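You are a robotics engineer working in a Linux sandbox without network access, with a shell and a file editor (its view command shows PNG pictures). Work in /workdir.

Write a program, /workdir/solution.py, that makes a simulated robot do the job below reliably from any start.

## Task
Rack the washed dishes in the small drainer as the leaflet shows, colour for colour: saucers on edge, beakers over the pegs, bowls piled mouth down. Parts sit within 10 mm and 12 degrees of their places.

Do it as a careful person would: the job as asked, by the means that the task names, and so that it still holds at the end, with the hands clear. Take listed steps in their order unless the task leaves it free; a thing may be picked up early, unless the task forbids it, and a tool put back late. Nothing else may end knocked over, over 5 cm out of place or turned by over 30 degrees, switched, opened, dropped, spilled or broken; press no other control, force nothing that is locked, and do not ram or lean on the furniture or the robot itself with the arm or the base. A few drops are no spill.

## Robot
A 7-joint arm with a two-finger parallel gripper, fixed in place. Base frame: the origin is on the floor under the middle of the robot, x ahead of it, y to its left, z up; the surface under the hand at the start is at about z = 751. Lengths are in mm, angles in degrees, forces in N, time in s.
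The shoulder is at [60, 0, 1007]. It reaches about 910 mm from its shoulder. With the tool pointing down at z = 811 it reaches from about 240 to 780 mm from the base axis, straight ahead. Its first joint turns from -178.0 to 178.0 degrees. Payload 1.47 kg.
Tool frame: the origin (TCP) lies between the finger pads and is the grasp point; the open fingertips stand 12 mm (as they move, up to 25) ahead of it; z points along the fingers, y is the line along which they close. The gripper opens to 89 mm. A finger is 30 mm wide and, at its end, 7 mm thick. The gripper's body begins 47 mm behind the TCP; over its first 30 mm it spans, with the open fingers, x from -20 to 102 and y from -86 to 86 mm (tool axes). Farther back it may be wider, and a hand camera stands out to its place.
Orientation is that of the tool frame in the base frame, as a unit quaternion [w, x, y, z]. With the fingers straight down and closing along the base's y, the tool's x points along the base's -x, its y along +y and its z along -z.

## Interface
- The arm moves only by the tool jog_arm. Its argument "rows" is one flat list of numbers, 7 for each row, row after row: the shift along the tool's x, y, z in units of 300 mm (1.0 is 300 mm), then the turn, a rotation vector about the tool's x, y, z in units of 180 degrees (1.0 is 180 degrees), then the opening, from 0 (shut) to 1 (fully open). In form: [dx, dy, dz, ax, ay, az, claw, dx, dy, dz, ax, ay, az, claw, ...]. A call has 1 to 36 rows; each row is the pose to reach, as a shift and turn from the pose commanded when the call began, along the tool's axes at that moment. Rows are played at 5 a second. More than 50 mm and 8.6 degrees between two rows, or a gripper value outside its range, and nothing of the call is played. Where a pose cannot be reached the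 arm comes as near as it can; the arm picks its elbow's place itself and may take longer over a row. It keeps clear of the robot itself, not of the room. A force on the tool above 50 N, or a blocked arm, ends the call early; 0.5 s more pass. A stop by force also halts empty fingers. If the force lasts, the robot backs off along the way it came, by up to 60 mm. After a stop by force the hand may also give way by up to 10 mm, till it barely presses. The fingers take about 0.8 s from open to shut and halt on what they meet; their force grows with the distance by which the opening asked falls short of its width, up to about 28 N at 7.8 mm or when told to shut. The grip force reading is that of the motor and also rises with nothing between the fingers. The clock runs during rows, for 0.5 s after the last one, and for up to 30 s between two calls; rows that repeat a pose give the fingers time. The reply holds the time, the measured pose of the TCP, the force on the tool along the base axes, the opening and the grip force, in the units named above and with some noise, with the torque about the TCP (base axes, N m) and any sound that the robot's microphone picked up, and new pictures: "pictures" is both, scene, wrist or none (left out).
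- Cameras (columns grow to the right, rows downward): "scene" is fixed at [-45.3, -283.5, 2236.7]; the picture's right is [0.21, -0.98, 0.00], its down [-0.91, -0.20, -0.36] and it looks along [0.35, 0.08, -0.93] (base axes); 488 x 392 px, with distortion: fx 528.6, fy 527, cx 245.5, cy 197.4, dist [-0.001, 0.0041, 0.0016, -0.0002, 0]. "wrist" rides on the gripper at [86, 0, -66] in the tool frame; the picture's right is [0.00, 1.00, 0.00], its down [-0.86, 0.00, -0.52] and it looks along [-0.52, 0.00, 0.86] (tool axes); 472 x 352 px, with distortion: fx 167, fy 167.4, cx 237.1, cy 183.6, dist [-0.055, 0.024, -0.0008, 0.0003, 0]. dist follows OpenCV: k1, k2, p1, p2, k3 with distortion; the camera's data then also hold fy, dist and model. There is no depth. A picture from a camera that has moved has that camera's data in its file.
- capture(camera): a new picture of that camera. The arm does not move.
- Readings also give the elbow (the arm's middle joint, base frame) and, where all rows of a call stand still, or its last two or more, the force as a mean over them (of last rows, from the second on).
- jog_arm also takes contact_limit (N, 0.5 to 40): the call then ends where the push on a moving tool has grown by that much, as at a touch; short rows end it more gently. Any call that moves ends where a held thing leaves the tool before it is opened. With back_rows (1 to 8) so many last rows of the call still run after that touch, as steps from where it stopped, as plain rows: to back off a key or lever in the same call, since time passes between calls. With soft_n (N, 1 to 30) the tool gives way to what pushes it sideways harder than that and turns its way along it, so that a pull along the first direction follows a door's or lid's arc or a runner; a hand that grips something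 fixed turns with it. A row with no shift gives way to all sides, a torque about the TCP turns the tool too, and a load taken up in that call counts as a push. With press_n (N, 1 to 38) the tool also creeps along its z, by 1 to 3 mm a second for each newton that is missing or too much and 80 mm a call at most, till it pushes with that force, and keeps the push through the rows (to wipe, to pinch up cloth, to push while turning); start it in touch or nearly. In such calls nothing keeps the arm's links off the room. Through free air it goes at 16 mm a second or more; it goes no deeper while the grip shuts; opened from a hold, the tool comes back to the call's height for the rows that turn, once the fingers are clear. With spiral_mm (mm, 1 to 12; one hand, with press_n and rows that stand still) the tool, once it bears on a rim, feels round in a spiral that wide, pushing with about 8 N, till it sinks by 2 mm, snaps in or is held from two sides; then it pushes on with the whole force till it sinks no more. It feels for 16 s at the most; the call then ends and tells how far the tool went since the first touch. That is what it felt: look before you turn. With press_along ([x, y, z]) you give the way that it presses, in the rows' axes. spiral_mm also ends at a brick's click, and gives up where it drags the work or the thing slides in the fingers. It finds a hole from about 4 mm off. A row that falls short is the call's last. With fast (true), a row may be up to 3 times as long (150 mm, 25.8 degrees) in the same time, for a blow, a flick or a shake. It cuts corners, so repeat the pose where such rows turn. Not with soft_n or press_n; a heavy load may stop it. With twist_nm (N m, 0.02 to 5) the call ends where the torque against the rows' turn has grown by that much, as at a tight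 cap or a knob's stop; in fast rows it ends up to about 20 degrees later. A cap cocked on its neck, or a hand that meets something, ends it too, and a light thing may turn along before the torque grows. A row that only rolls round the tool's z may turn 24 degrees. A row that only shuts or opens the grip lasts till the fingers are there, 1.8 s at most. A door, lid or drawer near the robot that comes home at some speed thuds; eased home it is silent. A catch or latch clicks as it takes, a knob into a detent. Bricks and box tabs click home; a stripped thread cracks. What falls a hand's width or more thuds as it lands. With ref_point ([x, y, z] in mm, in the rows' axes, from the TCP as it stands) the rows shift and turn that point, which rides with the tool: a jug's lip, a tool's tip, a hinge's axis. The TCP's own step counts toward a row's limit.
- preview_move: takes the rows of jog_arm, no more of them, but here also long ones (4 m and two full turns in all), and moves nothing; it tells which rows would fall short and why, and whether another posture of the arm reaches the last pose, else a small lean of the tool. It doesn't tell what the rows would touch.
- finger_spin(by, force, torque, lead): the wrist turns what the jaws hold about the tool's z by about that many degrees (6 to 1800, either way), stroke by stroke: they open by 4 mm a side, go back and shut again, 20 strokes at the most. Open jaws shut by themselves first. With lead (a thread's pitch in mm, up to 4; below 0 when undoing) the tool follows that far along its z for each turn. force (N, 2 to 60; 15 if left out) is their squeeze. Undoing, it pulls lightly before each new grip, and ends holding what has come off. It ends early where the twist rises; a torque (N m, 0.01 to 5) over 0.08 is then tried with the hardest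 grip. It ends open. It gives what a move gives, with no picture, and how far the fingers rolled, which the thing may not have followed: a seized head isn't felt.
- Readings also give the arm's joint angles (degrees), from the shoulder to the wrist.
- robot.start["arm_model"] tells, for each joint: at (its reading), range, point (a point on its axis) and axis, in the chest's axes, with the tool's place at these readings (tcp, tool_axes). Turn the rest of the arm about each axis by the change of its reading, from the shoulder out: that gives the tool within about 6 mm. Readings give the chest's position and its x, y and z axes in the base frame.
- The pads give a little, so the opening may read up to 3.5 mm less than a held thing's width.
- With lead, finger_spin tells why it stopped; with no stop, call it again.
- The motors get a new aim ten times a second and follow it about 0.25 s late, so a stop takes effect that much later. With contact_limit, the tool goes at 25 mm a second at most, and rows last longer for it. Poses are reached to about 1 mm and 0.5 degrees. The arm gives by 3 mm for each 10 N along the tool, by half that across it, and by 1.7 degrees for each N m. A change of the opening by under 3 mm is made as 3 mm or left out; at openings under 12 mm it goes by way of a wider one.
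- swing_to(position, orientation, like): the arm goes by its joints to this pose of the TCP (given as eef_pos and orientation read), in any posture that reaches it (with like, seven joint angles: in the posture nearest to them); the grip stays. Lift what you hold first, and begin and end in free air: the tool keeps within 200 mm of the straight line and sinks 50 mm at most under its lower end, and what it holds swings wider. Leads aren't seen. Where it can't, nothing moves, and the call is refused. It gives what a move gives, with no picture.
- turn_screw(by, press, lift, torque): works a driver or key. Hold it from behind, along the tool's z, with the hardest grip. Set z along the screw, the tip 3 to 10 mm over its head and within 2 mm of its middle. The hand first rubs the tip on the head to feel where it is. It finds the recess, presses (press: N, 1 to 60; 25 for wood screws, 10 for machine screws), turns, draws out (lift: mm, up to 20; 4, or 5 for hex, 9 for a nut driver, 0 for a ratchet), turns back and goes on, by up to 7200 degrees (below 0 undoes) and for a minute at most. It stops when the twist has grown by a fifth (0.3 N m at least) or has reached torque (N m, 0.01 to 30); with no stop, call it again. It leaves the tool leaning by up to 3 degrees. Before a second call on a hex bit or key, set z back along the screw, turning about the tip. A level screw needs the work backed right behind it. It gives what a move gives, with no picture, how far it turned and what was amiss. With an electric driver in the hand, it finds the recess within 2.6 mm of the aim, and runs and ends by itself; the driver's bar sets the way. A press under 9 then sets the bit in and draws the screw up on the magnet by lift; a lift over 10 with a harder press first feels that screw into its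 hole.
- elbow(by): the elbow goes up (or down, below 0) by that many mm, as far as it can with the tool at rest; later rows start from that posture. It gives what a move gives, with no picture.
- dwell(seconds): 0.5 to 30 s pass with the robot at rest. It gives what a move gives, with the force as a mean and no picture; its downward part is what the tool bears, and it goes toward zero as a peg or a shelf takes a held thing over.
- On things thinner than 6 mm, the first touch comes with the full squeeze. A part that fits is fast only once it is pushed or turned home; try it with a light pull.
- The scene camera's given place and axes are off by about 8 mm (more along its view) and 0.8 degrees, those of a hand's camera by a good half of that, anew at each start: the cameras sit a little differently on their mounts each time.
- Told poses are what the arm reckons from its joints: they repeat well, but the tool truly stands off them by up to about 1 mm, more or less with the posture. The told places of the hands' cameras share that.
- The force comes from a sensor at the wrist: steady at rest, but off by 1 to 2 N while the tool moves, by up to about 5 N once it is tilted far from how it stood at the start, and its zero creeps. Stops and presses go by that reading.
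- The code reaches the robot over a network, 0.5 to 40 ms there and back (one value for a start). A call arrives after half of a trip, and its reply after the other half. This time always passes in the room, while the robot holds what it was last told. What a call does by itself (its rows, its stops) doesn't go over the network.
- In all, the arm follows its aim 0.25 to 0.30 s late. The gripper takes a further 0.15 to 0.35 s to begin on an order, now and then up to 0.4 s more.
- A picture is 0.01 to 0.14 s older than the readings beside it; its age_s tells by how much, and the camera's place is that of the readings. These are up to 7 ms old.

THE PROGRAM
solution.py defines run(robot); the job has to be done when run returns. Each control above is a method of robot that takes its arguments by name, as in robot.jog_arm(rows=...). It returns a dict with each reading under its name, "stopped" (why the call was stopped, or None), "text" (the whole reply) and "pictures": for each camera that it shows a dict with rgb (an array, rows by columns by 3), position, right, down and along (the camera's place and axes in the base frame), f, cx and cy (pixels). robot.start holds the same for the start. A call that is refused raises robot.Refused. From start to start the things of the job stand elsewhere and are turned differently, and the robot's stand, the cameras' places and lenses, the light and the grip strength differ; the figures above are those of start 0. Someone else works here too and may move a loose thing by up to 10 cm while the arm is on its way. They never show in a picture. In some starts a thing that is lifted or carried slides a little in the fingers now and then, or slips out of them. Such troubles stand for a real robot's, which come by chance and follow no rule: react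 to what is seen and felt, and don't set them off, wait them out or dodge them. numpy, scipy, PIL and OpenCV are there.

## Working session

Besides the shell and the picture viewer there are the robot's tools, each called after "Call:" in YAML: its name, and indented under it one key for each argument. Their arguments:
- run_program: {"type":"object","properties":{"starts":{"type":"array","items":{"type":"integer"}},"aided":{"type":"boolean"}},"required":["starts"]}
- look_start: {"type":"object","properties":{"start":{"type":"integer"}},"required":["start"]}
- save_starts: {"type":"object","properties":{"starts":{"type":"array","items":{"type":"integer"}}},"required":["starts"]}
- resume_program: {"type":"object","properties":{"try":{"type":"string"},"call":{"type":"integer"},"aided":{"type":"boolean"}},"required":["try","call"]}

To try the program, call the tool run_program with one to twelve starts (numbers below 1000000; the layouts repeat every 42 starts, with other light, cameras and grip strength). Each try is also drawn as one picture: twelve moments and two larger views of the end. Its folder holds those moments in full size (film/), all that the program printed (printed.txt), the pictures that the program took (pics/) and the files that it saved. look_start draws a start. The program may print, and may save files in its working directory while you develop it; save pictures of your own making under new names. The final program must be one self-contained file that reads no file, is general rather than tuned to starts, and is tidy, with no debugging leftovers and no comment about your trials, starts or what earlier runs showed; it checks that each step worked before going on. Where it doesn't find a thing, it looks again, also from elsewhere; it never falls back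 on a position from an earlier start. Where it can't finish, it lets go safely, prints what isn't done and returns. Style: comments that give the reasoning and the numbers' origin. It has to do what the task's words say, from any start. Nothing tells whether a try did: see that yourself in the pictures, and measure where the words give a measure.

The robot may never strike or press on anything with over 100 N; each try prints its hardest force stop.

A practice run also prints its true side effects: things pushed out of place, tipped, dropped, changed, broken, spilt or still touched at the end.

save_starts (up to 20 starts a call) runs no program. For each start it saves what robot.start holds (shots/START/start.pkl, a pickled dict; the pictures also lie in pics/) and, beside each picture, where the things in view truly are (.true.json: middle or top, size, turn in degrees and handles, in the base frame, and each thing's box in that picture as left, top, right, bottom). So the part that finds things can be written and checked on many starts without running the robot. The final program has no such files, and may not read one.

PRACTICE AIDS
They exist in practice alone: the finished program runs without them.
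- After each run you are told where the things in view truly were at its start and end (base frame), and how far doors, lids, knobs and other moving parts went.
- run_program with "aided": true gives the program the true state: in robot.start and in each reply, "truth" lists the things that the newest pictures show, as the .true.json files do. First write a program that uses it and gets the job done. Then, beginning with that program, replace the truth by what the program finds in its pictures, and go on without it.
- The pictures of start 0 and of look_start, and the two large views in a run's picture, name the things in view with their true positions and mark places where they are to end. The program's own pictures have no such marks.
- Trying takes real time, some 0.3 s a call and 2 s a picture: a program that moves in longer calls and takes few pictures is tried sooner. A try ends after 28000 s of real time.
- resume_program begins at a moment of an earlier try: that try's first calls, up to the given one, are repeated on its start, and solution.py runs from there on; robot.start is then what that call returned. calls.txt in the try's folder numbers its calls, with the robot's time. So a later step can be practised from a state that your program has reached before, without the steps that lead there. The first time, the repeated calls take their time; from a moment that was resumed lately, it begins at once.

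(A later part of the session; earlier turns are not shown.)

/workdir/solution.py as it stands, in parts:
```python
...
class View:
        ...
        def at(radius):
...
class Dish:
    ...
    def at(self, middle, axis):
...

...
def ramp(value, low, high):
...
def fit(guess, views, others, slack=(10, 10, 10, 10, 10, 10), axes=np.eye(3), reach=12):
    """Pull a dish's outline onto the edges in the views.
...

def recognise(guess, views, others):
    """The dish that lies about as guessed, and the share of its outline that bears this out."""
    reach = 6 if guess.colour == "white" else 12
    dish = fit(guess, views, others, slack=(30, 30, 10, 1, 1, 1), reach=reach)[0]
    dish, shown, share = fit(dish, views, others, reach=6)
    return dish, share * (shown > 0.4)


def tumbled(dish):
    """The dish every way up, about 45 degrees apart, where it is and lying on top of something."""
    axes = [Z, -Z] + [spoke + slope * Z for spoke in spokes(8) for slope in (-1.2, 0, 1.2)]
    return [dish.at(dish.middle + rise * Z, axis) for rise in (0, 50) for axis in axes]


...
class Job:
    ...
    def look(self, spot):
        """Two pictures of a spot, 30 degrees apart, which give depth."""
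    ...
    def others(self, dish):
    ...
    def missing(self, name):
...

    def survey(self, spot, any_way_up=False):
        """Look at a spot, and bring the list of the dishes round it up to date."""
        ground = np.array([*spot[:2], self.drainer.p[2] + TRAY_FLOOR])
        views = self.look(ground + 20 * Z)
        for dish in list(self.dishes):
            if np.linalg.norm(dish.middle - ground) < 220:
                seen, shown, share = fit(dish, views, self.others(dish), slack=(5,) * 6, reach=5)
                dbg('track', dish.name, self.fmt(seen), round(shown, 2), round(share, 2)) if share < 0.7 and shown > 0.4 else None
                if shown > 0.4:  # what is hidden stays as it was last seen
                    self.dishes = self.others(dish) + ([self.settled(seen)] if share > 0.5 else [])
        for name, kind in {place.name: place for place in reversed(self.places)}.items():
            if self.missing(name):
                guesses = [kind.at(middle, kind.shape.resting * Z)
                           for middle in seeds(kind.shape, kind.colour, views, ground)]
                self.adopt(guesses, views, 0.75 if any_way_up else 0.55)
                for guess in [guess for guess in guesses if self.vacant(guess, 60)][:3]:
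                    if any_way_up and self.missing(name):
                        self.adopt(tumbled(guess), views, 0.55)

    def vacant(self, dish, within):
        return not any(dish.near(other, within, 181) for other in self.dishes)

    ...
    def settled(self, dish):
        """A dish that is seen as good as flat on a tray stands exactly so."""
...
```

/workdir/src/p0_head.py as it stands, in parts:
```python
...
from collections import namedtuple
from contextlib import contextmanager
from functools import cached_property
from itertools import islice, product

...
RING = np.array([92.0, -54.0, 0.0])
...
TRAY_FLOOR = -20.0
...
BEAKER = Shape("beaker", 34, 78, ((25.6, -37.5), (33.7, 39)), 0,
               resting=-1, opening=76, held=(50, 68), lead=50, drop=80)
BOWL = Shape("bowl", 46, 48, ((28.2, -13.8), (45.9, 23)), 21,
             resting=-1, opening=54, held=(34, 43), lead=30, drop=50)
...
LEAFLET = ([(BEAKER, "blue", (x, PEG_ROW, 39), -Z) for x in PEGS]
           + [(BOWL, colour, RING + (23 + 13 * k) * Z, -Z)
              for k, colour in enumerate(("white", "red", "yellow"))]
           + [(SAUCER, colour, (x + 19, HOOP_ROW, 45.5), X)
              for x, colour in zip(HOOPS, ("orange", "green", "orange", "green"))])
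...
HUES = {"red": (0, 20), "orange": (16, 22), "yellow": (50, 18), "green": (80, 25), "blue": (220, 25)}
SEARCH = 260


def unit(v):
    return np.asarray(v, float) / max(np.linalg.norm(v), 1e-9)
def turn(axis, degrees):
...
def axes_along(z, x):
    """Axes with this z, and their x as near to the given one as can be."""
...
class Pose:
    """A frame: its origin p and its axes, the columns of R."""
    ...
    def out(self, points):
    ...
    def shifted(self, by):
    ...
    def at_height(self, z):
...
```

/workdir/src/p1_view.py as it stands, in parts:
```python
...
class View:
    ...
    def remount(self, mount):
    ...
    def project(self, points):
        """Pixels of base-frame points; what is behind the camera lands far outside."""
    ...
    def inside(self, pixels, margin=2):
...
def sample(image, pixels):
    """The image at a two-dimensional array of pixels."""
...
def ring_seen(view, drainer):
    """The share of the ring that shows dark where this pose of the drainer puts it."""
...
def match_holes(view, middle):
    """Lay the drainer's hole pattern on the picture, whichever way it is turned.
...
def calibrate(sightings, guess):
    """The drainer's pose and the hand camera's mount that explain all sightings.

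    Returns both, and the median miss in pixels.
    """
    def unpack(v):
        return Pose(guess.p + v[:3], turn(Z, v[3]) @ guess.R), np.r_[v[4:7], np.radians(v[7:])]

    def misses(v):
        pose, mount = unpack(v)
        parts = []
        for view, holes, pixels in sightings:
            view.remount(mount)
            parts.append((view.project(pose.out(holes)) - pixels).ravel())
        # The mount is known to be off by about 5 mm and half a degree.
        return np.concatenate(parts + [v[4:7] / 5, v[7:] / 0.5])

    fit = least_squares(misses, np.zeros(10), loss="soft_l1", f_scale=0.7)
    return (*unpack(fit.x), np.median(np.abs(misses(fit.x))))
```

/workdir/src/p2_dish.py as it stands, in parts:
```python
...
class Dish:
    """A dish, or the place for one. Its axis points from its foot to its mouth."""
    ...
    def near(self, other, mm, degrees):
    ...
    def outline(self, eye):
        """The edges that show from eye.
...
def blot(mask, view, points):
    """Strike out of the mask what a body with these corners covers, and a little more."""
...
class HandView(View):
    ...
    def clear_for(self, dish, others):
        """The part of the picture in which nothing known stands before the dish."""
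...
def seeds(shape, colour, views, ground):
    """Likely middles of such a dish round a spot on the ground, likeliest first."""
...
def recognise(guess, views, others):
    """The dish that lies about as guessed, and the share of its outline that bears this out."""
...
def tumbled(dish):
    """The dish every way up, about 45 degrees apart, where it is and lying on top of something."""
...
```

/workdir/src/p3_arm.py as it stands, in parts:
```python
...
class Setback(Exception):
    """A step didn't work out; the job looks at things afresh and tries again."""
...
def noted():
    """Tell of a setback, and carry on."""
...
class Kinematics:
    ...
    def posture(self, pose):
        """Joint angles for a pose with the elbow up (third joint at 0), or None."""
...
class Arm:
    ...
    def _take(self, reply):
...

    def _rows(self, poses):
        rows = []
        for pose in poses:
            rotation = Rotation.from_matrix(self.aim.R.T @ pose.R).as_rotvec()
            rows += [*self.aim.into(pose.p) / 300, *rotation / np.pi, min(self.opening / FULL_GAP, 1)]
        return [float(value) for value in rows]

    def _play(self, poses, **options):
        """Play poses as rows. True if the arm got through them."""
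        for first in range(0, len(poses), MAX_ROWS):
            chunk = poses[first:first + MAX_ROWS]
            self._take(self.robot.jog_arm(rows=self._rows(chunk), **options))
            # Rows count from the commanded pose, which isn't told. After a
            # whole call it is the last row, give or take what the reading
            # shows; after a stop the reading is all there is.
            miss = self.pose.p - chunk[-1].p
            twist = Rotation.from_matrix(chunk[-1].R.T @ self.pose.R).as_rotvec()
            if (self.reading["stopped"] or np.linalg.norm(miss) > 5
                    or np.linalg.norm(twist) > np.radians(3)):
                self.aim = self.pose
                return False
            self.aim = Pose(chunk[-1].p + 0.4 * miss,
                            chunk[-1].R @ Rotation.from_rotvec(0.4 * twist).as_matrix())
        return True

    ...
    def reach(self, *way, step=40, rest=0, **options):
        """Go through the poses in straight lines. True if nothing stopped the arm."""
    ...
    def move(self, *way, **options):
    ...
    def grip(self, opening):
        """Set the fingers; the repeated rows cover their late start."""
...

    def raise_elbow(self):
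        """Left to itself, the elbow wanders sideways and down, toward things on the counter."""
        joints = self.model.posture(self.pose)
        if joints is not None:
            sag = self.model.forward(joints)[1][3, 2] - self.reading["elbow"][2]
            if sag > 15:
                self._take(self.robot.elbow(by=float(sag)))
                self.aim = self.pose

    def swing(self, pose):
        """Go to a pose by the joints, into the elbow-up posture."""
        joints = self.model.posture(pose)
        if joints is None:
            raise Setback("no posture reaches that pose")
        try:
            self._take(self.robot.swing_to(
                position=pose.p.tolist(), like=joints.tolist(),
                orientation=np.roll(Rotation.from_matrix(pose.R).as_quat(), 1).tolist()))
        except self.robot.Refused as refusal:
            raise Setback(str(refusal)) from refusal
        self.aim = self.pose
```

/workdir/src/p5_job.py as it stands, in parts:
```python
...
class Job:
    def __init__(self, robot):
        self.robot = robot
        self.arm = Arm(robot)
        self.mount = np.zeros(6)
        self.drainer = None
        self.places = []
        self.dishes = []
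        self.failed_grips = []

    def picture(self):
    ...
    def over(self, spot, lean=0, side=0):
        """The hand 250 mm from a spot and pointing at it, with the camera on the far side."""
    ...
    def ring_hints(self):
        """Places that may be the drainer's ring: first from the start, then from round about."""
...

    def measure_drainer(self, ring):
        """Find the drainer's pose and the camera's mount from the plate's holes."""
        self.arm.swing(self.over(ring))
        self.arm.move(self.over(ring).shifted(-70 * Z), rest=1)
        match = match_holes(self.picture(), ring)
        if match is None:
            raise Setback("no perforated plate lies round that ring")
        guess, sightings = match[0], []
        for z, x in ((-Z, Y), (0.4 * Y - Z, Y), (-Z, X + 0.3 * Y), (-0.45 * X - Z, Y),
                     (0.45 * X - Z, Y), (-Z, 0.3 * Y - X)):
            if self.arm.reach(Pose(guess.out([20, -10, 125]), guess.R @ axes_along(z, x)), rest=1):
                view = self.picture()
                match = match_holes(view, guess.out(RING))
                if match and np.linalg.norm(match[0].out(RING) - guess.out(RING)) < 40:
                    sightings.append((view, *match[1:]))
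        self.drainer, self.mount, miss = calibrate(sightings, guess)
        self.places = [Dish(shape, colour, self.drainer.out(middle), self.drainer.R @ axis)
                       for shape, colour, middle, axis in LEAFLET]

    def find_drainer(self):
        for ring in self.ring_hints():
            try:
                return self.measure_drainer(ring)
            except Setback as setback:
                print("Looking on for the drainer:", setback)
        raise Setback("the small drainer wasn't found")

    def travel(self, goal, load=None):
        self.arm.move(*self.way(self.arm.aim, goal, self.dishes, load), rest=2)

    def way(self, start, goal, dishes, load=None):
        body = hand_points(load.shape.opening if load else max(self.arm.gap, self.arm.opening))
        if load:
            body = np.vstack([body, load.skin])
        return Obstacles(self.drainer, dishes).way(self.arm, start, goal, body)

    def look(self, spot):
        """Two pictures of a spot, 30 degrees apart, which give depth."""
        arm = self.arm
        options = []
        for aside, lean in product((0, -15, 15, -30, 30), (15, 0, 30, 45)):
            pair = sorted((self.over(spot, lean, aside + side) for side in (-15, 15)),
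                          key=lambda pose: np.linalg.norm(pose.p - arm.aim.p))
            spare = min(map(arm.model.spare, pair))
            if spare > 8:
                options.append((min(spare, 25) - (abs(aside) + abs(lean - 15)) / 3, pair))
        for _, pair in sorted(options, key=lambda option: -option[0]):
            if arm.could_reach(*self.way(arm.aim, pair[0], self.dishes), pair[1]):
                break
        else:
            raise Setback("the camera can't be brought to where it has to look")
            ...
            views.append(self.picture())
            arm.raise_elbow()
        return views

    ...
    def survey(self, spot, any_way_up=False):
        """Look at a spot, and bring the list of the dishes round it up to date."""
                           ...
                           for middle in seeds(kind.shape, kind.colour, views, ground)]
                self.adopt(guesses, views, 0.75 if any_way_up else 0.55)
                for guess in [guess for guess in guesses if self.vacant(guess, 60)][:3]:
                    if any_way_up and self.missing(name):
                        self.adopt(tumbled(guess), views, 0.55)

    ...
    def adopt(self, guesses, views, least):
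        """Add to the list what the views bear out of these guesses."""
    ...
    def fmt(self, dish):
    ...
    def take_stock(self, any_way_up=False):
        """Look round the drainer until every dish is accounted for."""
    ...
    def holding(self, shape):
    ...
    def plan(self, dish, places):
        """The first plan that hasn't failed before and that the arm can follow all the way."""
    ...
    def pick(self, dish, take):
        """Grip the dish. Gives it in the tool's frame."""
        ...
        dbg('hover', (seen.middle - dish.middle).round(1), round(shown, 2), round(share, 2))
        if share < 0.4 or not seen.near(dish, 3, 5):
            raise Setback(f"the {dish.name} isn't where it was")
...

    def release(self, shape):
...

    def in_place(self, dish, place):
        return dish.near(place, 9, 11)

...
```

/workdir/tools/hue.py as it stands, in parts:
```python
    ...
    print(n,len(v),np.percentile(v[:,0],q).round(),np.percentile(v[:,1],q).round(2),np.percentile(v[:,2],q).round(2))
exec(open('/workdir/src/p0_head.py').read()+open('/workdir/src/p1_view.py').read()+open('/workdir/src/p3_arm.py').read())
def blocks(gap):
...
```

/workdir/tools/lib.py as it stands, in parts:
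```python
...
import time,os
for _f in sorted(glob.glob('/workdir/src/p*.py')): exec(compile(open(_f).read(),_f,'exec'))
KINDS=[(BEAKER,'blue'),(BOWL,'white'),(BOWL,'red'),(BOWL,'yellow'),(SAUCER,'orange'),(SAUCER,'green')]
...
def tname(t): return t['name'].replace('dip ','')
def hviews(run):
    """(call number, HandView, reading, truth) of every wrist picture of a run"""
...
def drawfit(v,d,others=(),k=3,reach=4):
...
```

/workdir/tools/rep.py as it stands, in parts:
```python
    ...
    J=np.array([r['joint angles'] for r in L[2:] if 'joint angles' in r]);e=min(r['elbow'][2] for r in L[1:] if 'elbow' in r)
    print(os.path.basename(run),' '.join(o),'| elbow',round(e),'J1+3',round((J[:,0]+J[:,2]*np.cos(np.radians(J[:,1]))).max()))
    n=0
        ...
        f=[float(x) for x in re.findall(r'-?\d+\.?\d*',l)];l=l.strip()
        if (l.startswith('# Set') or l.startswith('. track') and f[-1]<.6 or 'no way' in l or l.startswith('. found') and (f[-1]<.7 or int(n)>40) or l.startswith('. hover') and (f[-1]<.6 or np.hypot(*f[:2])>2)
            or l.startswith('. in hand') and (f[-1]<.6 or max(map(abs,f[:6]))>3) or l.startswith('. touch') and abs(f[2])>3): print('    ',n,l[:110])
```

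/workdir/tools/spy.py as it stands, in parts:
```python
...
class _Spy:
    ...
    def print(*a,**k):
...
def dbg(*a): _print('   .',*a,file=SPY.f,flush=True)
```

View /tmp/j.png

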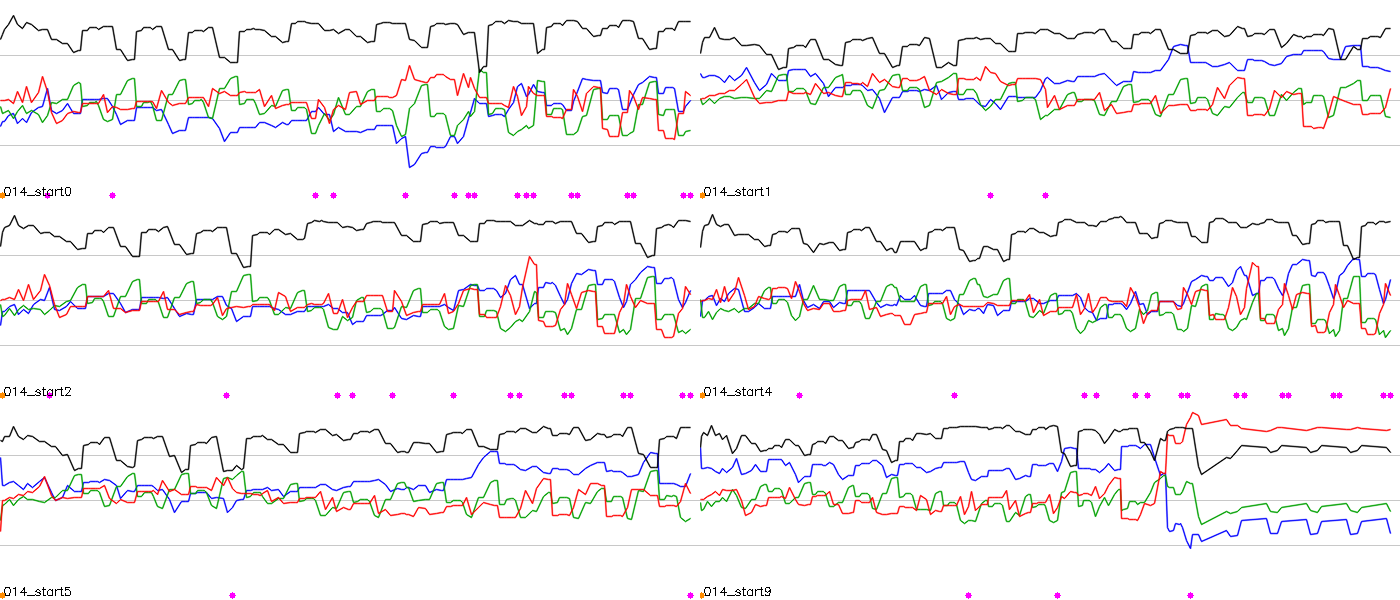

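```bash
cd /workdir && python - <<'E'
def sub(f,old,new,n=1):
    s=open(f).read();assert s.count(old)>=1,(f,old);open(f,'w').write(s.replace(old,new) if n==0 else s.replace(old,new,n))
def between(f,a,b,new):
    s=open(f).read();i=s.index(a);j=s.index(b,i) if b else len(s);open(f,'w').write(s[:i]+new+s[j:])
f='src/p3_arm.py'
between(f,'    def raise_elbow',None,'''    def swing(self, pose):
        """Go to a pose by the joints, into the elbow-up posture."""
        joints = self.model.posture(pose)
        if joints is None:
            raise Setback("no posture reaches that pose")
        self._call(self.robot.swing_to, position=pose.p.tolist(), like=joints.tolist(),
                   orientation=np.roll(Rotation.from_matrix(pose.R).as_quat(), 1).tolist())
        self.aim = self.pose

    def straighten(self):
        """Left to itself, the elbow wanders sideways and down until the shoulder locks."""
        if abs(self.reading["joint angles"][2]) > 40:
            with suppress(Setback):  # refused next to the mast; it can wait for the next look
                self.swing(self.aim)
''')
sub(f,'self._take(self.robot.jog_arm(rows=self._rows(chunk), **options))','self._call(self.robot.jog_arm, rows=self._rows(chunk), **options)')
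sub(f,'    def _rows(self, poses):','''    def _call(self, control, **arguments):
        try:
            self._take(control(**arguments))
        except self.robot.Refused as refusal:
            raise Setback(str(refusal)) from refusal

    def _rows(self, poses):''')
sub('src/p0_head.py','import contextmanager','import contextmanager, suppress')
f='src/p1_view.py'
between(f,'    Returns both, and the median miss',None,'''    Returns both, and the median miss (pixels) of the sighting that agrees least.
    """
    def unpack(v):
        return Pose(guess.p + v[:3], turn(Z, v[3]) @ guess.R), np.r_[v[4:7], np.radians(v[7:])]

    def misses(v):
        pose, mount = unpack(v)
        for view, holes, pixels in sightings:
            view.remount(mount)
            yield (view.project(pose.out(holes)) - pixels).ravel()

    # The mount is stated to be off by about 5 mm and half a degree.
    best = least_squares(lambda v: np.concatenate([*misses(v), v[4:7] / 5, v[7:] / 0.5]),
                         np.zeros(10), loss="soft_l1", f_scale=0.7).x
    return (*unpack(best), max(np.median(np.abs(miss)) for miss in misses(best)))
''')
f='src/p5_job.py'
between(f,'    def measure_drainer','    def travel','''    def measure_drainer(self, ring):
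        """Find the drainer's pose and the camera's mount from the plate's holes."""
        self.arm.swing(self.over(ring))
        self.arm.move(self.over(ring).shifted(-70 * Z), rest=1)
        match = match_holes(self.picture(), ring)
        if match is None:
            raise Setback("no perforated plate lies round that ring")
        guess, sightings = match[0], []
        stand = guess.out([20, -10, 165 if self.dishes else 125])
        for z, x in ((-Z, Y), (0.4 * Y - Z, Y), (-Z, X + 0.3 * Y), (-0.45 * X - Z, Y),
                     (0.45 * X - Z, Y), (-Z, 0.3 * Y - X)):
            if self.arm.reach(Pose(stand, guess.R @ axes_along(z, x)), rest=1):
                view = self.picture()
                match = match_holes(view, guess.out(RING))
                if match and match[0].near(guess, 40, 10):
                    sightings.append((view, *match[1:]))
        # One sighting may be a row of holes off; the others then have to agree without it.
        for chosen in [sightings, *combinations(sightings, max(len(sightings) - 1, 0))]:
            if len(chosen) >= 3:
                drainer, mount, miss = calibrate(chosen, guess)
                dbg('cal', len(chosen), round(miss, 2))
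                if miss < 0.5:
                    self.drainer, self.mount = drainer, mount
                    _pk.dump((self.drainer.p, self.drainer.R, self.mount), open('cal.pkl', 'wb'))
                    return
        raise Setback("the pictures of the drainer don't agree")

    def find_drainer(self):
        for ring in self.ring_hints():
            with noted():
                return self.measure_drainer(ring)
        raise Setback("the small drainer wasn't found")

    @property
    def places(self):
        return [Dish(shape, colour, self.drainer.out(middle), self.drainer.R @ axis)
                for shape, colour, middle, axis in LEAFLET]

''')
sub('src/p0_head.py','import islice','import combinations, islice')
sub(f,'        self.places = []\n','')
sub(f,'arm.raise_elbow()','arm.straighten()')
sub(f,'0.75 if any_way_up else 0.55','0.8 if any_way_up else 0.62')
sub(f,'tumbled(guess), views, 0.55','tumbled(guess), views, 0.62')
sub(f,'share < 0.4 or','share < 0.55 or')
between(f,'    def in_place',None,'''    def put_back(self, load, take):
        """Set the load down where it came from or, if the way there is barred, on what is under it."""
        with noted():
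            self.travel(take.shifted(load.shape.drop * Z), load)
        self.arm.reach(self.arm.aim.at_height(take.p[2] - 8), contact_limit=4)
        self.release(load.shape)

    def filled(self, place):
        return any(dish.near(place, *IN_PLACE) for dish in self.dishes)

    def loose(self, name, skip):
        """A dish of this name that is out of place: the nearest to the drainer, after skipping some."""
        dishes = [dish for dish in self.dishes
                  if dish.name == name and not any(dish.near(place, *IN_PLACE) for place in self.places)]
        if not dishes:
            raise Setback(f"no loose {name} is in sight")
        dishes.sort(key=lambda dish: np.linalg.norm(dish.middle - self.drainer.p))
        return dishes[skip % len(dishes)]

    def rack(self, place, skip):
        """Bring one dish to its place, and see how it stands there."""
        self.survey(self.loose(place.name, skip).middle)
        dish = self.loose(place.name, skip)
        pegs = [other for other in self.places if other.shape is BEAKER and not self.filled(other)]
        take, put, place = self.plan(dish, pegs if place.shape is BEAKER else [place])
        load = self.pick(dish, take)
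        try:
            self.put(load, place, put)
        except Setback:
            self.arm.grip(0)
            if self.holding(dish.shape):
                self.put_back(load, take)
            raise
        self.failed_grips.clear()
        self.inspect(place.middle)
        dbg('PLACED', [(d.name, self.fmt(d)) for d in self.dishes if d.near(place, 30, 40)])

    def inspect(self, spot):
        """Look at the racked dishes, and at whether the drainer still stands where it stood."""
        views = self.survey(spot, any_way_up=True)
        ring = self.drainer.out(RING)
        covered = any(np.linalg.norm(dish.middle - ring) < 60 for dish in self.dishes)
        dbg('ring', [ring_seen(view, self.drainer).round(2) for view in views]) if not covered else None
        if not covered and max(ring_seen(view, self.drainer) for view in views) < 0.4:
            self.measure_drainer(ring)
            self.take_stock(any_way_up=True)

    def fill(self, number):
        """See to one place of the leaflet, looking round afresh after each setback."""
        for attempt in range(ATTEMPTS):
            *before, place = self.places[:number + 1]
            beneath = [other for other in before if other.shape is place.shape is BOWL]
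            if self.filled(place) or not all(map(self.filled, beneath)):
                return
            try:
                self.rack(place, skip=attempt // 3)
            except Setback as setback:
                print("Setback:", setback)
                with noted():
                    self.survey(self.arm.pose.p, any_way_up=True)
                self.take_stock(any_way_up=True)

    def undone(self):
        if self.drainer is None:
            return ["every dish"]
        return [place.name for place in self.places if not self.filled(place)]

    def work(self):
        self.find_drainer()
        self.take_stock()
        for _ in range(2):
            for number in range(len(LEAFLET)):
                self.fill(number)
            self.inspect(self.drainer.p)  # this also leaves the hand high over the dishes
            if not self.undone():
                return


def run(robot):
    job = Job(robot)
    with noted():
        job.work()
    print(f"Not racked: {', '.join(job.undone())}." if job.undone() else "All dishes are racked.")
''')
sub(f,'''                        self.adopt(tumbled(guess), views, 0.62)
''','''                        self.adopt(tumbled(guess), views, 0.62)
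        return views
''')
sub('src/p0_head.py','SEARCH = 260\n','SEARCH = 260\nIN_PLACE = (8, 10)\nATTEMPTS = 6\n')
E
cat > tools/ed.py <<'E'
def sub(f,old,new,n=1):
    s=open(f).read();assert s.count(old)>=1,(f,old);open(f,'w').write(s.replace(old,new) if n==0 else s.replace(old,new,n))
def between(f,a,b,new):
    s=open(f).read();i=s.index(a);j=s.index(b,i) if b else len(s);open(f,'w').write(s[:i]+new+s[j:])
P0,P1,P2,P3,P4,P5=['/workdir/src/'+n for n in ('p0_head.py','p1_view.py','p2_dish.py','p3_arm.py','p4_plan.py','p5_job.py')]
E
python - <<'E'
import sys;sys.path.insert(0,'/workdir/tools')
from ed import *
f='/workdir/tools/rep.py'
sub(f,"or 'no way' in l ","or l.startswith('. cal') and (f[0]<6 or f[1]>.25) or l.startswith('. ring') and max(f[-3],f[-1])<.7 ")
sub(f,"'J1+3',round((J[:,0]+J[:,2]*np.cos(np.radians(J[:,1]))).max())","'swings',sum(r['call']=='swing_to' for r in L),'noway',open(run+'/trace.txt').read().count('no way'),'t',[r['time_s'] for r in L if 'time_s' in r][-1]")
E
cat src/p*.py tools/spy.py > solution.py; python -c "import solution"; df -h /workdir | tail -1; du -sh runs; free -m
```

```text
/dev/vda        252G  2.9G   79G   4% /
1.4G	runs
               total        used        free      shared  buff/cache   available
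Mem:            3984         369        3247          13         589        3615
Swap:              0           0           0
```

Call:
run_program:
  starts: [9,3,6,7]
  aided: true

```text
start 9: the program ran to its end; ended at 441 s after 301 calls; force stops 0; side effects: none; picture: runs/015_start9/film.png
truly, at the start (base frame, mm): small steel drainer middle [176.0, 432.0, 800.0], turned -31.0 degrees; orange saucer middle [-187.0, 609.0, 772.0], turned -30.0 degrees; green saucer middle [-66.0, 538.0, 772.0], turned 10.0 degrees; orange saucer middle [9.0, 665.0, 772.0], turned 50.0 degrees; green saucer middle [-112.0, 736.0, 772.0], turned 90.0 degrees; blue beaker middle [458.0, 428.0, 799.0], turned -31.0 degrees; blue beaker middle [533.0, 383.0, 799.0], turned -6.0 degrees; blue beaker middle [609.0, 338.0, 799.0], turned 19.0 degrees; blue beaker middle [558.0, 252.0, 799.0], turned 44.0 degrees; white dip bowl middle [425.0, 319.0, 783.0], turned -31.0 degrees; red dip bowl middle [361.0, 235.0, 783.0], turned -31.0 degrees; yellow dip bowl middle [479.0, 171.0, 783.0], turned -31.0 degrees; grey tray middle [-89.0, 637.0, 762.0], turned -30.0 degrees
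truly, at the end (base frame, mm): small steel drainer middle [176.0, 432.0, 800.0], turned -31.0 degrees; orange saucer middle [95.0, 413.0, 824.0], turned -122.0 degrees; green saucer middle [62.0, 433.0, 824.0], turned -121.0 degrees; orange saucer middle [29.0, 452.0, 824.0], turned 57.0 degrees; green saucer middle [127.0, 394.0, 824.0], turned -21.0 degrees; blue beaker middle [94.0, 546.0, 819.0], turned -1.0 degrees; blue beaker middle [167.0, 502.0, 819.0], turned 54.0 degrees; blue beaker middle [316.0, 414.0, 819.0], turned 79.0 degrees; blue beaker middle [242.0, 458.0, 819.0], turned 105.0 degrees; white dip bowl middle [228.0, 340.0, 803.0], turned -16.0 degrees; red dip bowl middle [227.0, 339.0, 816.0], turned -16.0 degrees; yellow dip bowl middle [228.0, 339.0, 829.0], turned 14.0 degrees; cream tray middle [477.0, 289.0, 762.0], turned -31.0 degrees
Setback: the orange saucer isn't where it was
All dishes are racked.

start 3: the program ran to its end; ended at 544 s after 370 calls; force stops 0; side effects: none; picture: runs/015_start3/film.png
truly, at the start (base frame, mm): small steel drainer middle [375.0, 109.0, 799.0], turned -87.0 degrees; orange saucer middle [313.0, 506.0, 771.0], turned -87.0 degrees; green saucer middle [321.0, 367.0, 771.0], turned -47.0 degrees; orange saucer middle [469.0, 375.0, 771.0], turned -7.0 degrees; green saucer middle [461.0, 515.0, 771.0], turned 33.0 degrees; blue beaker middle [538.0, -129.0, 798.0], turned -87.0 degrees; blue beaker middle [543.0, -217.0, 798.0], turned -62.0 degrees; blue beaker middle [548.0, -305.0, 798.0], turned -37.0 degrees; blue beaker middle [448.0, -310.0, 798.0], turned -12.0 degrees; white dip bowl middle [430.0, -163.0, 782.0], turned -87.0 degrees; red dip bowl middle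 [324.0, -157.0, 782.0], turned -87.0 degrees; yellow dip bowl middle [337.0, -291.0, 782.0], turned -87.0 degrees; grey tray middle [391.0, 441.0, 761.0], turned -87.0 degrees
truly, at the end (base frame, mm): small steel drainer middle [375.0, 109.0, 799.0], turned -87.0 degrees; orange saucer middle [313.0, 166.0, 823.0], turned -177.0 degrees; green saucer middle [311.0, 204.0, 823.0], turned -174.0 degrees; orange saucer middle [309.0, 242.0, 823.0], turned -1.0 degrees; green saucer middle [315.0, 128.0, 823.0], turned 2.0 degrees; blue beaker middle [423.0, 241.0, 818.0], turned -27.0 degrees; blue beaker middle [428.0, 155.0, 818.0], turned -2.0 degrees; blue beaker middle [438.0, -16.0, 818.0], turned -37.0 degrees; blue beaker middle [433.0, 69.0, 818.0], turned 79.0 degrees; white dip bowl middle [326.0, 14.0, 802.0], turned -56.0 degrees; red dip bowl middle [326.0, 12.0, 815.0], turned -73.0 degrees; yellow dip bowl middle [337.0, -291.0, 782.0], turned -87.0 degrees; grey tray middle [391.0, 441.0, 761.0], turned -87.0 degrees
Setback: the blue beaker isn't where it was
Setback: stopped in row 1: the held thing left the tool; the commanded pose is now the measured one
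Setback: no loose white bowl is in sight
Setback: no loose white bowl is in sight
Setback: no loose white bowl is in sight
Setback: no loose white bowl is in sight
Setback: no loose white bowl is in sight
Setback: no loose white bowl is in sight
Not racked: white bowl, yellow bowl.

start 6: the program ran to its end; ended at 399 s after 284 calls; force stops 0; side effects: none; picture: runs/015_start6/film.png
truly, at the start (base frame, mm): small steel drainer middle [384.0, 356.0, 803.0], turned -53.0 degrees; orange saucer middle [111.0, 651.0, 775.0], turned -53.0 degrees; green saucer middle [195.0, 539.0, 775.0], turned -13.0 degrees; orange saucer middle [313.0, 629.0, 775.0], turned 27.0 degrees; green saucer middle [229.0, 740.0, 775.0], turned 67.0 degrees; blue beaker middle [653.0, 250.0, 802.0], turned -53.0 degrees; blue beaker middle [706.0, 180.0, 802.0], turned -28.0 degrees; blue beaker middle [759.0, 110.0, 802.0], turned -3.0 degrees; blue beaker middle [680.0, 49.0, 802.0], turned 22.0 degrees; white dip bowl middle [582.0, 161.0, 786.0], turned -53.0 degrees; red dip bowl middle [490.0, 107.0, 786.0], turned -53.0 degrees; yellow dip bowl middle [576.0, 3.0, 786.0], turned -53.0 degrees; grey tray middle [212.0, 640.0, 765.0], turned -53.0 degrees
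truly, at the end (base frame, mm): small steel drainer middle [384.0, 356.0, 803.0], turned -53.0 degrees; orange saucer middle [301.0, 369.0, 827.0], turned -143.0 degrees; green saucer middle [278.0, 398.0, 827.0], turned -138.0 degrees; orange saucer middle [255.0, 429.0, 827.0], turned 36.0 degrees; green saucer middle [324.0, 339.0, 827.0], turned 37.0 degrees; blue beaker middle [349.0, 492.0, 822.0], turned 11.0 degrees; blue beaker middle [402.0, 424.0, 822.0], turned 47.0 degrees; blue beaker middle [506.0, 287.0, 822.0], turned 57.0 degrees; blue beaker middle [454.0, 356.0, 822.0], turned 97.0 degrees; white dip bowl middle [397.0, 251.0, 806.0], turned -38.0 degrees; red dip bowl middle [395.0, 250.0, 819.0], turned -23.0 degrees; yellow dip bowl middle [397.0, 250.0, 832.0], turned -23.0 degrees; cream tray middle [618.0, 113.0, 765.0], turned -53.0 degrees
All dishes are racked.

start 7: the program ran to its end; ended at 406 s after 288 calls; force stops 0; side effects: none; picture: runs/015_start7/film.png
truly, at the start (base frame, mm): small steel drainer middle [412.0, 268.0, 787.0], turned -50.0 degrees; orange saucer middle [126.0, 551.0, 759.0], turned -50.0 degrees; green saucer middle [215.0, 443.0, 759.0], turned -10.0 degrees; orange saucer middle [329.0, 538.0, 759.0], turned 30.0 degrees; green saucer middle [240.0, 645.0, 759.0], turned 70.0 degrees; blue beaker middle [691.0, 162.0, 786.0], turned -54.0 degrees; blue beaker middle [743.0, 91.0, 786.0], turned -29.0 degrees; blue beaker middle [795.0, 21.0, 786.0], turned -4.0 degrees; blue beaker middle [715.0, -39.0, 786.0], turned 21.0 degrees; white dip bowl middle [619.0, 74.0, 770.0], turned -54.0 degrees; red dip bowl middle [526.0, 21.0, 770.0], turned -54.0 degrees; yellow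 dip bowl middle [611.0, -83.0, 770.0], turned -54.0 degrees; cream tray middle [654.0, 26.0, 749.0], turned -54.0 degrees
truly, at the end (base frame, mm): small steel drainer middle [412.0, 268.0, 787.0], turned -50.0 degrees; orange saucer middle [328.0, 277.0, 811.0], turned -139.0 degrees; green saucer middle [304.0, 307.0, 811.0], turned -137.0 degrees; orange saucer middle [281.0, 336.0, 811.0], turned 37.0 degrees; green saucer middle [353.0, 249.0, 811.0], turned 39.0 degrees; blue beaker middle [372.0, 404.0, 806.0], turned -8.0 degrees; blue beaker middle [427.0, 336.0, 806.0], turned 51.0 degrees; blue beaker middle [537.0, 204.0, 806.0], turned -3.0 degrees; blue beaker middle [481.0, 271.0, 806.0], turned 21.0 degrees; white dip bowl middle [428.0, 163.0, 790.0], turned -39.0 degrees; red dip bowl middle [428.0, 163.0, 803.0], turned -24.0 degrees; yellow dip bowl middle [428.0, 163.0, 816.0], turned -8.0 degrees; cream tray middle [654.0, 26.0, 749.0], turned -54.0 degrees
All dishes are racked.
```

```bash
cd /workdir/tools && python rep.py 015 | head -70; grep -n "white bowl\|red bowl" ../runs/015_start3/trace.txt | head -14 | cut -c1-220
```

```text
015_start6 1/0 0/0 1/0 0/0 1/0 1/0 1/0 3/1 3/2 4/2 4/1 | elbow 1098 swings 2 noway 0 t 399.4
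     40 . in hand [ 0.  -0.  -0.2] [-0.  -0.4 -0. ] 0.69 0.58
     48 . ring [np.float64(0.62), np.float64(0.46)]
015_start7 1/0 2/0 1/0 2/0 1/0 1/0 1/0 2/1 2/2 2/2 2/1 | elbow 1119 swings 6 noway 0 t 405.7
     63 . in hand [ 1.  -0.1  4.1] [-0.  -0.5 -0. ] 0.72 1.0
015_start9 1/0 1/0 1/0 1/0 1/0 1/0 1/0 4/2 4/1 3/2 4/1 | elbow 1125 swings 3 noway 0 t 441.3
     48 . ring [np.float64(0.42), np.float64(0.12)]
     241 . hover [0. 0. 0.] 0.88 0.0
     241 # Setback: the orange saucer isn't where it was
     246 . track orange saucer ([-402.5, -34.1, -7.5], [0.0, 0.0, 1.0]) 1.0 0.0
     246 . found orange saucer ([-316.6, 15.2, -7.9], [0.01, -0.01, 1.0]) 1.0
015_start3 1/0 1/0 1/0 1/0 1/0 3/0 310/0 3/3 3/2 3/2 3/1 | elbow 1075 swings 7 noway 0 t 543.6
     48 . ring [np.float64(0.54), np.float64(0.0)]
     56 . hover [0.2 0.9 0. ] 1.0 0.01
     56 # Setback: the blue beaker isn't where it was
     61 . track blue beaker ([334.6, 151.0, 19.2], [0.0, 0.01, -1.0]) 1.0 0.01
     61 . found blue beaker ([307.6, 137.0, 18.2], [-0.01, -0.0, -1.0]) 1.0
     167 # Setback: stopped in row 1: the held thing left the tool; the commanded pose is now the measured one
     172 . track white bowl ([89.6, -53.8, 24.3], [0.01, 0.01, -1.0]) 1.0 0.24
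     172 . found red bowl ([93.7, -54.7, 34.8], [0.0, 0.0, -1.0]) 0.96
     184 . found white bowl ([253.9, 239.0, 7.9], [0.03, 0.66, 0.75]) 0.63
     243 . in hand [ 1.  -0.   3.8] [ 0.4 -0.1 -0.1] 0.67 0.95
     287 . track white bowl ([253.8, 238.5, 8.9], [0.03, 0.65, 0.76]) 1.0 0.34
     287 # Setback: no loose white bowl is in sight
     292 . found white bowl ([86.7, 260.6, 60.0], [-0.63, 0.02, 0.77]) 0.63
     297 . track white bowl ([86.7, 260.0, 59.5], [-0.63, 0.0, 0.78]) 1.0 0.4
     297 # Setback: no loose white bowl is in sight
     302 . found white bowl ([-101.2, 243.6, 3.9], [-0.38, 0.49, 0.78]) 0.63
     307 . track white bowl ([-102.3, 244.3, 4.0], [-0.39, 0.47, 0.79]) 1.0 0.43
     307 # Setback: no loose white bowl is in sight
     312 . found white bowl ([-4.3, 260.1, 50.0], [-0.06, -1.0, -0.07]) 0.64
     317 . track white bowl ([-3.3, 259.0, 49.9], [-0.07, -0.99, -0.11]) 1.0 0.46
     317 # Setback: no loose white bowl is in sight
     333 . found white bowl ([576.4, -59.0, 56.6], [-0.63, 0.06, -0.78]) 0.66
     338 . track white bowl ([577.9, -58.8, 57.5], [-0.63, 0.07, -0.78]) 1.0 0.25
     338 # Setback: no loose white bowl is in sight
     353 . found white bowl ([212.0, 249.1, -1.0], [0.01, 0.68, 0.73]) 0.65
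     359 . track white bowl ([210.9, 248.1, -0.1], [0.01, 0.68, 0.73]) 1.0 0.25
     359 # Setback: no loose white bowl is in sight
     365 . found white bowl ([-127.5, 166.2, 53.8], [-0.03, 1.0, 0.06]) 0.66
32:   . found red bowl ([262.5, -66.9, 2.8], [0.01, 0.02, -1.0]) 0.86
33:   . found white bowl ([275.1, 39.9, 5.7], [0.01, -0.01, -1.0]) 0.73
43:   . track white bowl ([274.8, 39.6, 3.5], [0.0, 0.03, -1.0]) 1.0 0.69
119:   . track white bowl ([275.1, 39.5, 3.4], [0.03, 0.02, -1.0]) 0.92 0.64
200:   . PLACED [('white bowl', ([91.8, -53.8, 25.1], [0.0, 0.0, -1.0]))]
223:   . track white bowl ([89.6, -53.8, 24.3], [0.01, 0.01, -1.0]) 1.0 0.24
224:   . found red bowl ([93.7, -54.7, 34.8], [0.0, 0.0, -1.0]) 0.96
237:   . found white bowl ([253.9, 239.0, 7.9], [0.03, 0.66, 0.75]) 0.63
361:   . track white bowl ([253.8, 238.5, 8.9], [0.03, 0.65, 0.76]) 1.0 0.34
362:   # Setback: no loose white bowl is in sight
368:   . found white bowl ([86.7, 260.6, 60.0], [-0.63, 0.02, 0.77]) 0.63
374:   . track white bowl ([86.7, 260.0, 59.5], [-0.63, 0.0, 0.78]) 1.0 0.4
375:   # Setback: no loose white bowl is in sight
381:   . found white bowl ([-101.2, 243.6, 3.9], [-0.38, 0.49, 0.78]) 0.63
```

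```bash
cd /workdir/tools && sed -n 205,219p ../runs/015_start3/trace.txt | cut -c1-200; grep -h "\. ring" ../runs/015*/trace.txt | sed 's/np.float64//g' | tr -d '\n'; python - <<'E'
from lib import *
D,H=hviews('015_start3');ims=[]
for n,m,a in ((184,[253.9, 239.0, 7.9], [0.03, 0.66, 0.75]),(292,[86.7, 260.6, 60.0], [-0.63, 0.02, 0.77]),(333,[576.4, -59.0, 56.6], [-0.63, 0.06, -0.78]),(365,[-127.5, 166.2, 53.8], [-0.03, 1.0, 0.06])):
    v=[h[1] for h in H if h[0]<=n][-1];ims.append(drawfit(v,Dish(BOWL,'white',D.out(m),D.R@a)))
cv2.imwrite('/tmp/a.png',np.hstack(ims))
E
```

```text
158 capture wrist
159 preview_move every row is in reach
160 jog_a 11 t 222.2 [323.7, -156.2, 851.7] F [0.1, 0.0, -0.3] gap 54.5 0.1 J [13, -29, -46, 157, -28, 47, 21] 
161 capture wrist
   . hover [ 0.2 -0.3 -0. ] 1.0 0.79
162 jog_a 3 t 224.2 [323.1, -156.8, 822.3] F [0.2, 0.1, -0.4] gap 54.5 0.1 J [14, -23, -50, 159, -28, 39, 19] 
163 jog_a 3 t 226.0 [323.2, -157.0, 822.5] F [0.3, -0.1, 0.0] gap 39.6 27.9 J [14, -23, -50, 159, -28, 39, 19] 
164 jog_a 13 t 229.2 [326.6, 15.2, 903.8] F [0.1, 0.1, -0.4] gap 39.6 28.7 J [25, -40, -22, 160, -16, 59, 32] 
165 capture wrist
   . in hand [-0.1  0.1  0.4] [ 0.1 -0.9  0. ] 0.68 0.91
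166 jog_a 1 t 230.3 [325.5, 15.0, 895.5] F [0.1, -0.3, 0.0] gap 28.8 0.0 J [26, -41, -23, 161, -18, 57, 33] stopped in row 1: the held thing left the tool; the commanded pose is now the measured one
167 jog_a 3 t 231.4 [325.5, 15.0, 895.5] F [0.2, -0.1, -0.2] gap 0.0 20.1 J [26, -41, -23, 161, -18, 57, 33] 
   # Setback: stopped in row 1: the held thing left the tool; the commanded pose is now the measured one
168 preview_move every row is in reach
169 jog_a 10 t 234.1 [257.4, 73.2, 1012.2] F [0.1, 0.2, -0.2] gap 0.0 20.0 J [37, -63, 4, 157, -17, 83, 35] 
   . ring [(0.54), (0.0)]   . ring [(0.79), (1.0)]   . ring [(1.0), (1.0)]   . ring [(1.0), (1.0)]   . ring [(0.62), (0.46)]   . ring [(0.88), (1.0)]   . ring [(1.0), (1.0)]   . ring [(1.0), (1.0)]   . ring [(0.83), (0.71)]   . ring [(0.88), (1.0)]   . ring [(1.0), (0.96)]   . ring [(1.0), (0.96)]   . ring [(0.42), (0.12)]   . ring [(0.79), (1.0)]   . ring [(1.0), (1.0)]   . ring [(1.0), (1.0)]
```

View /tmp/a.png

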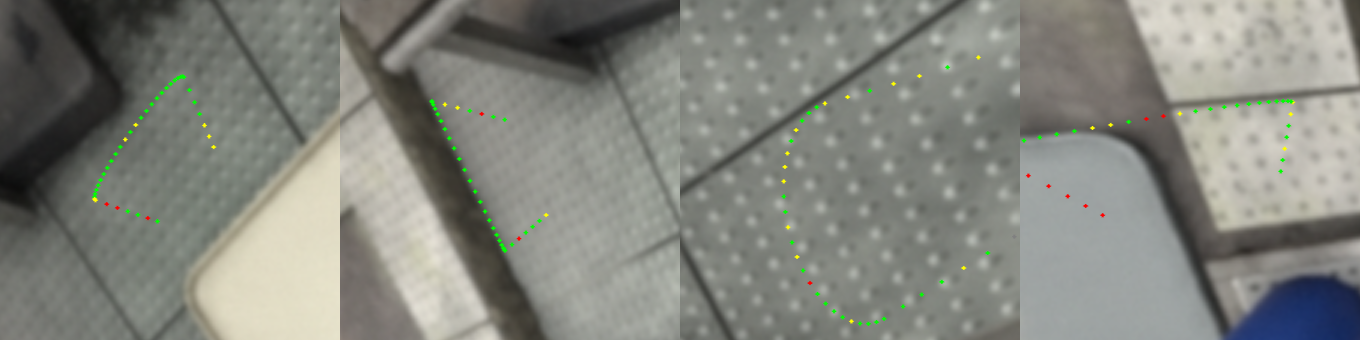

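```bash
cd /workdir/tools && cat > t8.py <<'E'
from lib import *
def stat(d,v,others):
    clear=v.clear_for(d,others)
    P,A,foot=d.outline(v.eye.p);u=v.project(P)[None]
    e=sample(v.rough,u)[0];ok=(sample(clear,u)[0]>.5)&v.inside(u)[0]
    m=np.ones_like(clear);blot(m,v,d.skin);ins=(cv2.erode(1-m,np.ones((9,9)))*clear)>.5
    if ok.sum()<5 or ins.sum()<20: return np.nan,np.nan
    return np.median(e[ok])/np.percentile(v.rough[ins],30),abs(unit(d.middle-v.eye.p)@d.axis)
Tr=[];Fa=[]
spots=([330,30],[420,140],[270,-70],[0,0],[-330,30],[-400,108],[-260,-40])
for s in (1,2,4,5,6,9,12,13):
    D,H=hviews(f'010_start{s}');V=[h[1] for h in H[7:]];d,T=load(s)
    G=[Dish(sh,c,[*t['centre'][:2],D.p[2]+TRAY_FLOOR+sh.height/2],sh.resting*Z) for sh,c in KINDS for t in T if tname(t)==f'{c} {sh.name}']
    F=[g for g in G if g.colour!='white'];w=[g for g in G if g.colour=='white'][0]
    for k in (0,1,2,3):
        W=V[2*k:2*k+2];gr=D.out([*spots[k],TRAY_FLOOR])
        gs=[Dish(BOWL,'white',m,-Z) for m in seeds(BOWL,'white',W,gr)]
        if k in (1,3): gs+=sum([tumbled(g) for g in gs if not g.near(w,60,181)][:2],[])
        for g in gs:
            f,sc=recognise(g,W,F)
            if sc>.5:
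                st=np.array([stat(f,v,F) for v in W]);r=[sc,np.nanmean(st[:,0]),np.nanmax(st[:,1]),s]
                if f.near(w,8,10): Tr.append(r)
                elif not f.near(w,50,181): Fa.append(r)
np.set_printoptions(precision=2,suppress=True,linewidth=200)
print(len(Tr),*np.percentile(Tr,[0,5,50,95,100],axis=0).T);print(len(Fa),*np.nanpercentile(Fa,[0,50,90,95,100],axis=0).T);print(np.array(sorted(Fa)[::-1][:12]).round(2).tolist())
E
time python t8.py
```

```text
30 [0.73 0.75 0.85 0.92 0.95] [2.99 3.17 4.06 5.73 7.05] [0.84 0.85 0.95 0.99 0.99] [ 1.   1.   5.5 13.  13. ]
52 [0.51 0.54 0.58 0.6  0.63] [1.19 1.65 2.16 2.29 2.85] [0.16 0.67 0.93 0.97 0.99] [ 1.  4.  4.  4. 13.]
[[0.63, 1.55, 0.25, 2.0], [0.62, 1.56, 0.39, 4.0], [0.62, 1.34, 0.4, 4.0], [0.59, 1.69, 0.91, 4.0], [0.59, 1.52, 0.52, 4.0], [0.58, 1.73, 0.56, 4.0], [0.58, 1.61, 0.86, 4.0], [0.57, 1.19, 0.51, 4.0], [0.57, 1.52, 0.37, 4.0], [0.56, 1.97, 0.98, 4.0], [0.56, 1.59, 0.47, 4.0], [0.56, 1.42, 0.9, 4.0]]
real	0m33.131s
user	0m33.086s
sys	0m0.268s
```

```bash
cd /workdir && python - <<'E'
import sys;sys.path.insert(0,'/workdir/tools')
from ed import *
between(P2,'def recognise','def tumbled','''def stands_out(dish, view, others):
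    """How many times rougher the picture is along the dish's outline than on its smoothest third."""
    clear = view.clear_for(dish, others)
    pixels = view.project(dish.outline(view.eye.p)[0])[None]
    edge = sample(view.rough, pixels)[sample(clear, pixels) * view.inside(pixels) > 0.5]
    around = np.ones_like(clear)
    blot(around, view, dish.skin)
    within = view.rough[cv2.erode(1 - around, np.ones((9, 9))) * clear > 0.5]
    return np.median(edge) / (np.percentile(within, 30) + 1e-6) if edge.size and within.size else 3


def recognise(guess, views, others):
    """The dish that lies about as guessed, and the share of its outline that bears this out."""
    white = guess.colour == "white"
    dish = fit(guess, views, others, slack=(30, 30, 10, 1, 1, 1), reach=6 if white else 12)[0]
    dish, shown, share = fit(dish, views, others, reach=6)
    if white:  # the pale, dimpled counter has edges for any outline, but no smooth inside
        share *= ramp(np.mean([stands_out(dish, view, others) for view in views]), 1, 3)
    return dish, share * (shown > 0.4)


''')
between(P5,'    def survey','    def vacant','''    def track(self, dishes, views):
        """Follow listed dishes in new views. Those that are gone are struck off, and returned."""
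        gone = []
        for dish in dishes:
            self.dishes = self.others(dish)
            seen, shown, share = fit(dish, views, self.dishes, slack=(5,) * 6, reach=5)
            dbg('track', dish.name, self.fmt(seen), round(shown, 2), round(share, 2)) if share < 0.7 and shown > 0.4 else None
            if shown < 0.4:  # what is hidden stays as it was last seen
                self.dishes.append(dish)
            elif share > 0.5:
                self.dishes.append(self.settled(seen))
            else:
                gone.append(dish)
        return gone

    def survey(self, spot, any_way_up=False):
        """Look at a spot, and bring the list of the dishes round it up to date."""
        ground = np.array([*spot[:2], self.drainer.p[2] + TRAY_FLOOR])
        views = self.look(ground + 20 * Z)
        gone = self.track([dish for dish in self.dishes if np.linalg.norm(dish.middle - ground) < 220], views)
        for name, kind in {place.name: place for place in reversed(self.places)}.items():
            # A bowl may only seem gone because the next one, just found, has dropped onto it.
            self.track([dish for dish in gone if dish.name == name], views)
            if self.missing(name):
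                guesses = [kind.at(middle, kind.shape.resting * Z)
                           for middle in seeds(kind.shape, kind.colour, views, ground)]
                self.adopt(guesses, views, 0.8 if any_way_up else 0.62)
                if any_way_up and self.missing(name):
                    likeliest = [guess for guess in guesses if self.vacant(guess, 60)][:3]
                    self.adopt(sum(map(tumbled, likeliest), guesses), views, 0.62)
        return views

''')
sub(P5,'self.inspect(place.middle)','self.inspect()')
sub(P5,'self.inspect(self.drainer.p)','self.inspect()')
sub(P5,'def inspect(self, spot):','def inspect(self):')
sub(P5,'views = self.survey(spot, any_way_up=True)','views = self.survey(self.drainer.p, any_way_up=True)')
sub(P5,'[ring_seen(view, self.drainer).round(2) for view in views]','*[ring_seen(view, self.drainer).round(2) for view in views]')
sub('tools/rep.py','max(f[-3],f[-1])<.7','max(f)<.7')
E
cat src/p*.py tools/spy.py > solution.py; python -c "import solution"; rm -rf runs/00[2-9]_* runs/01[1-3]_*
```

```text
(no output)
```

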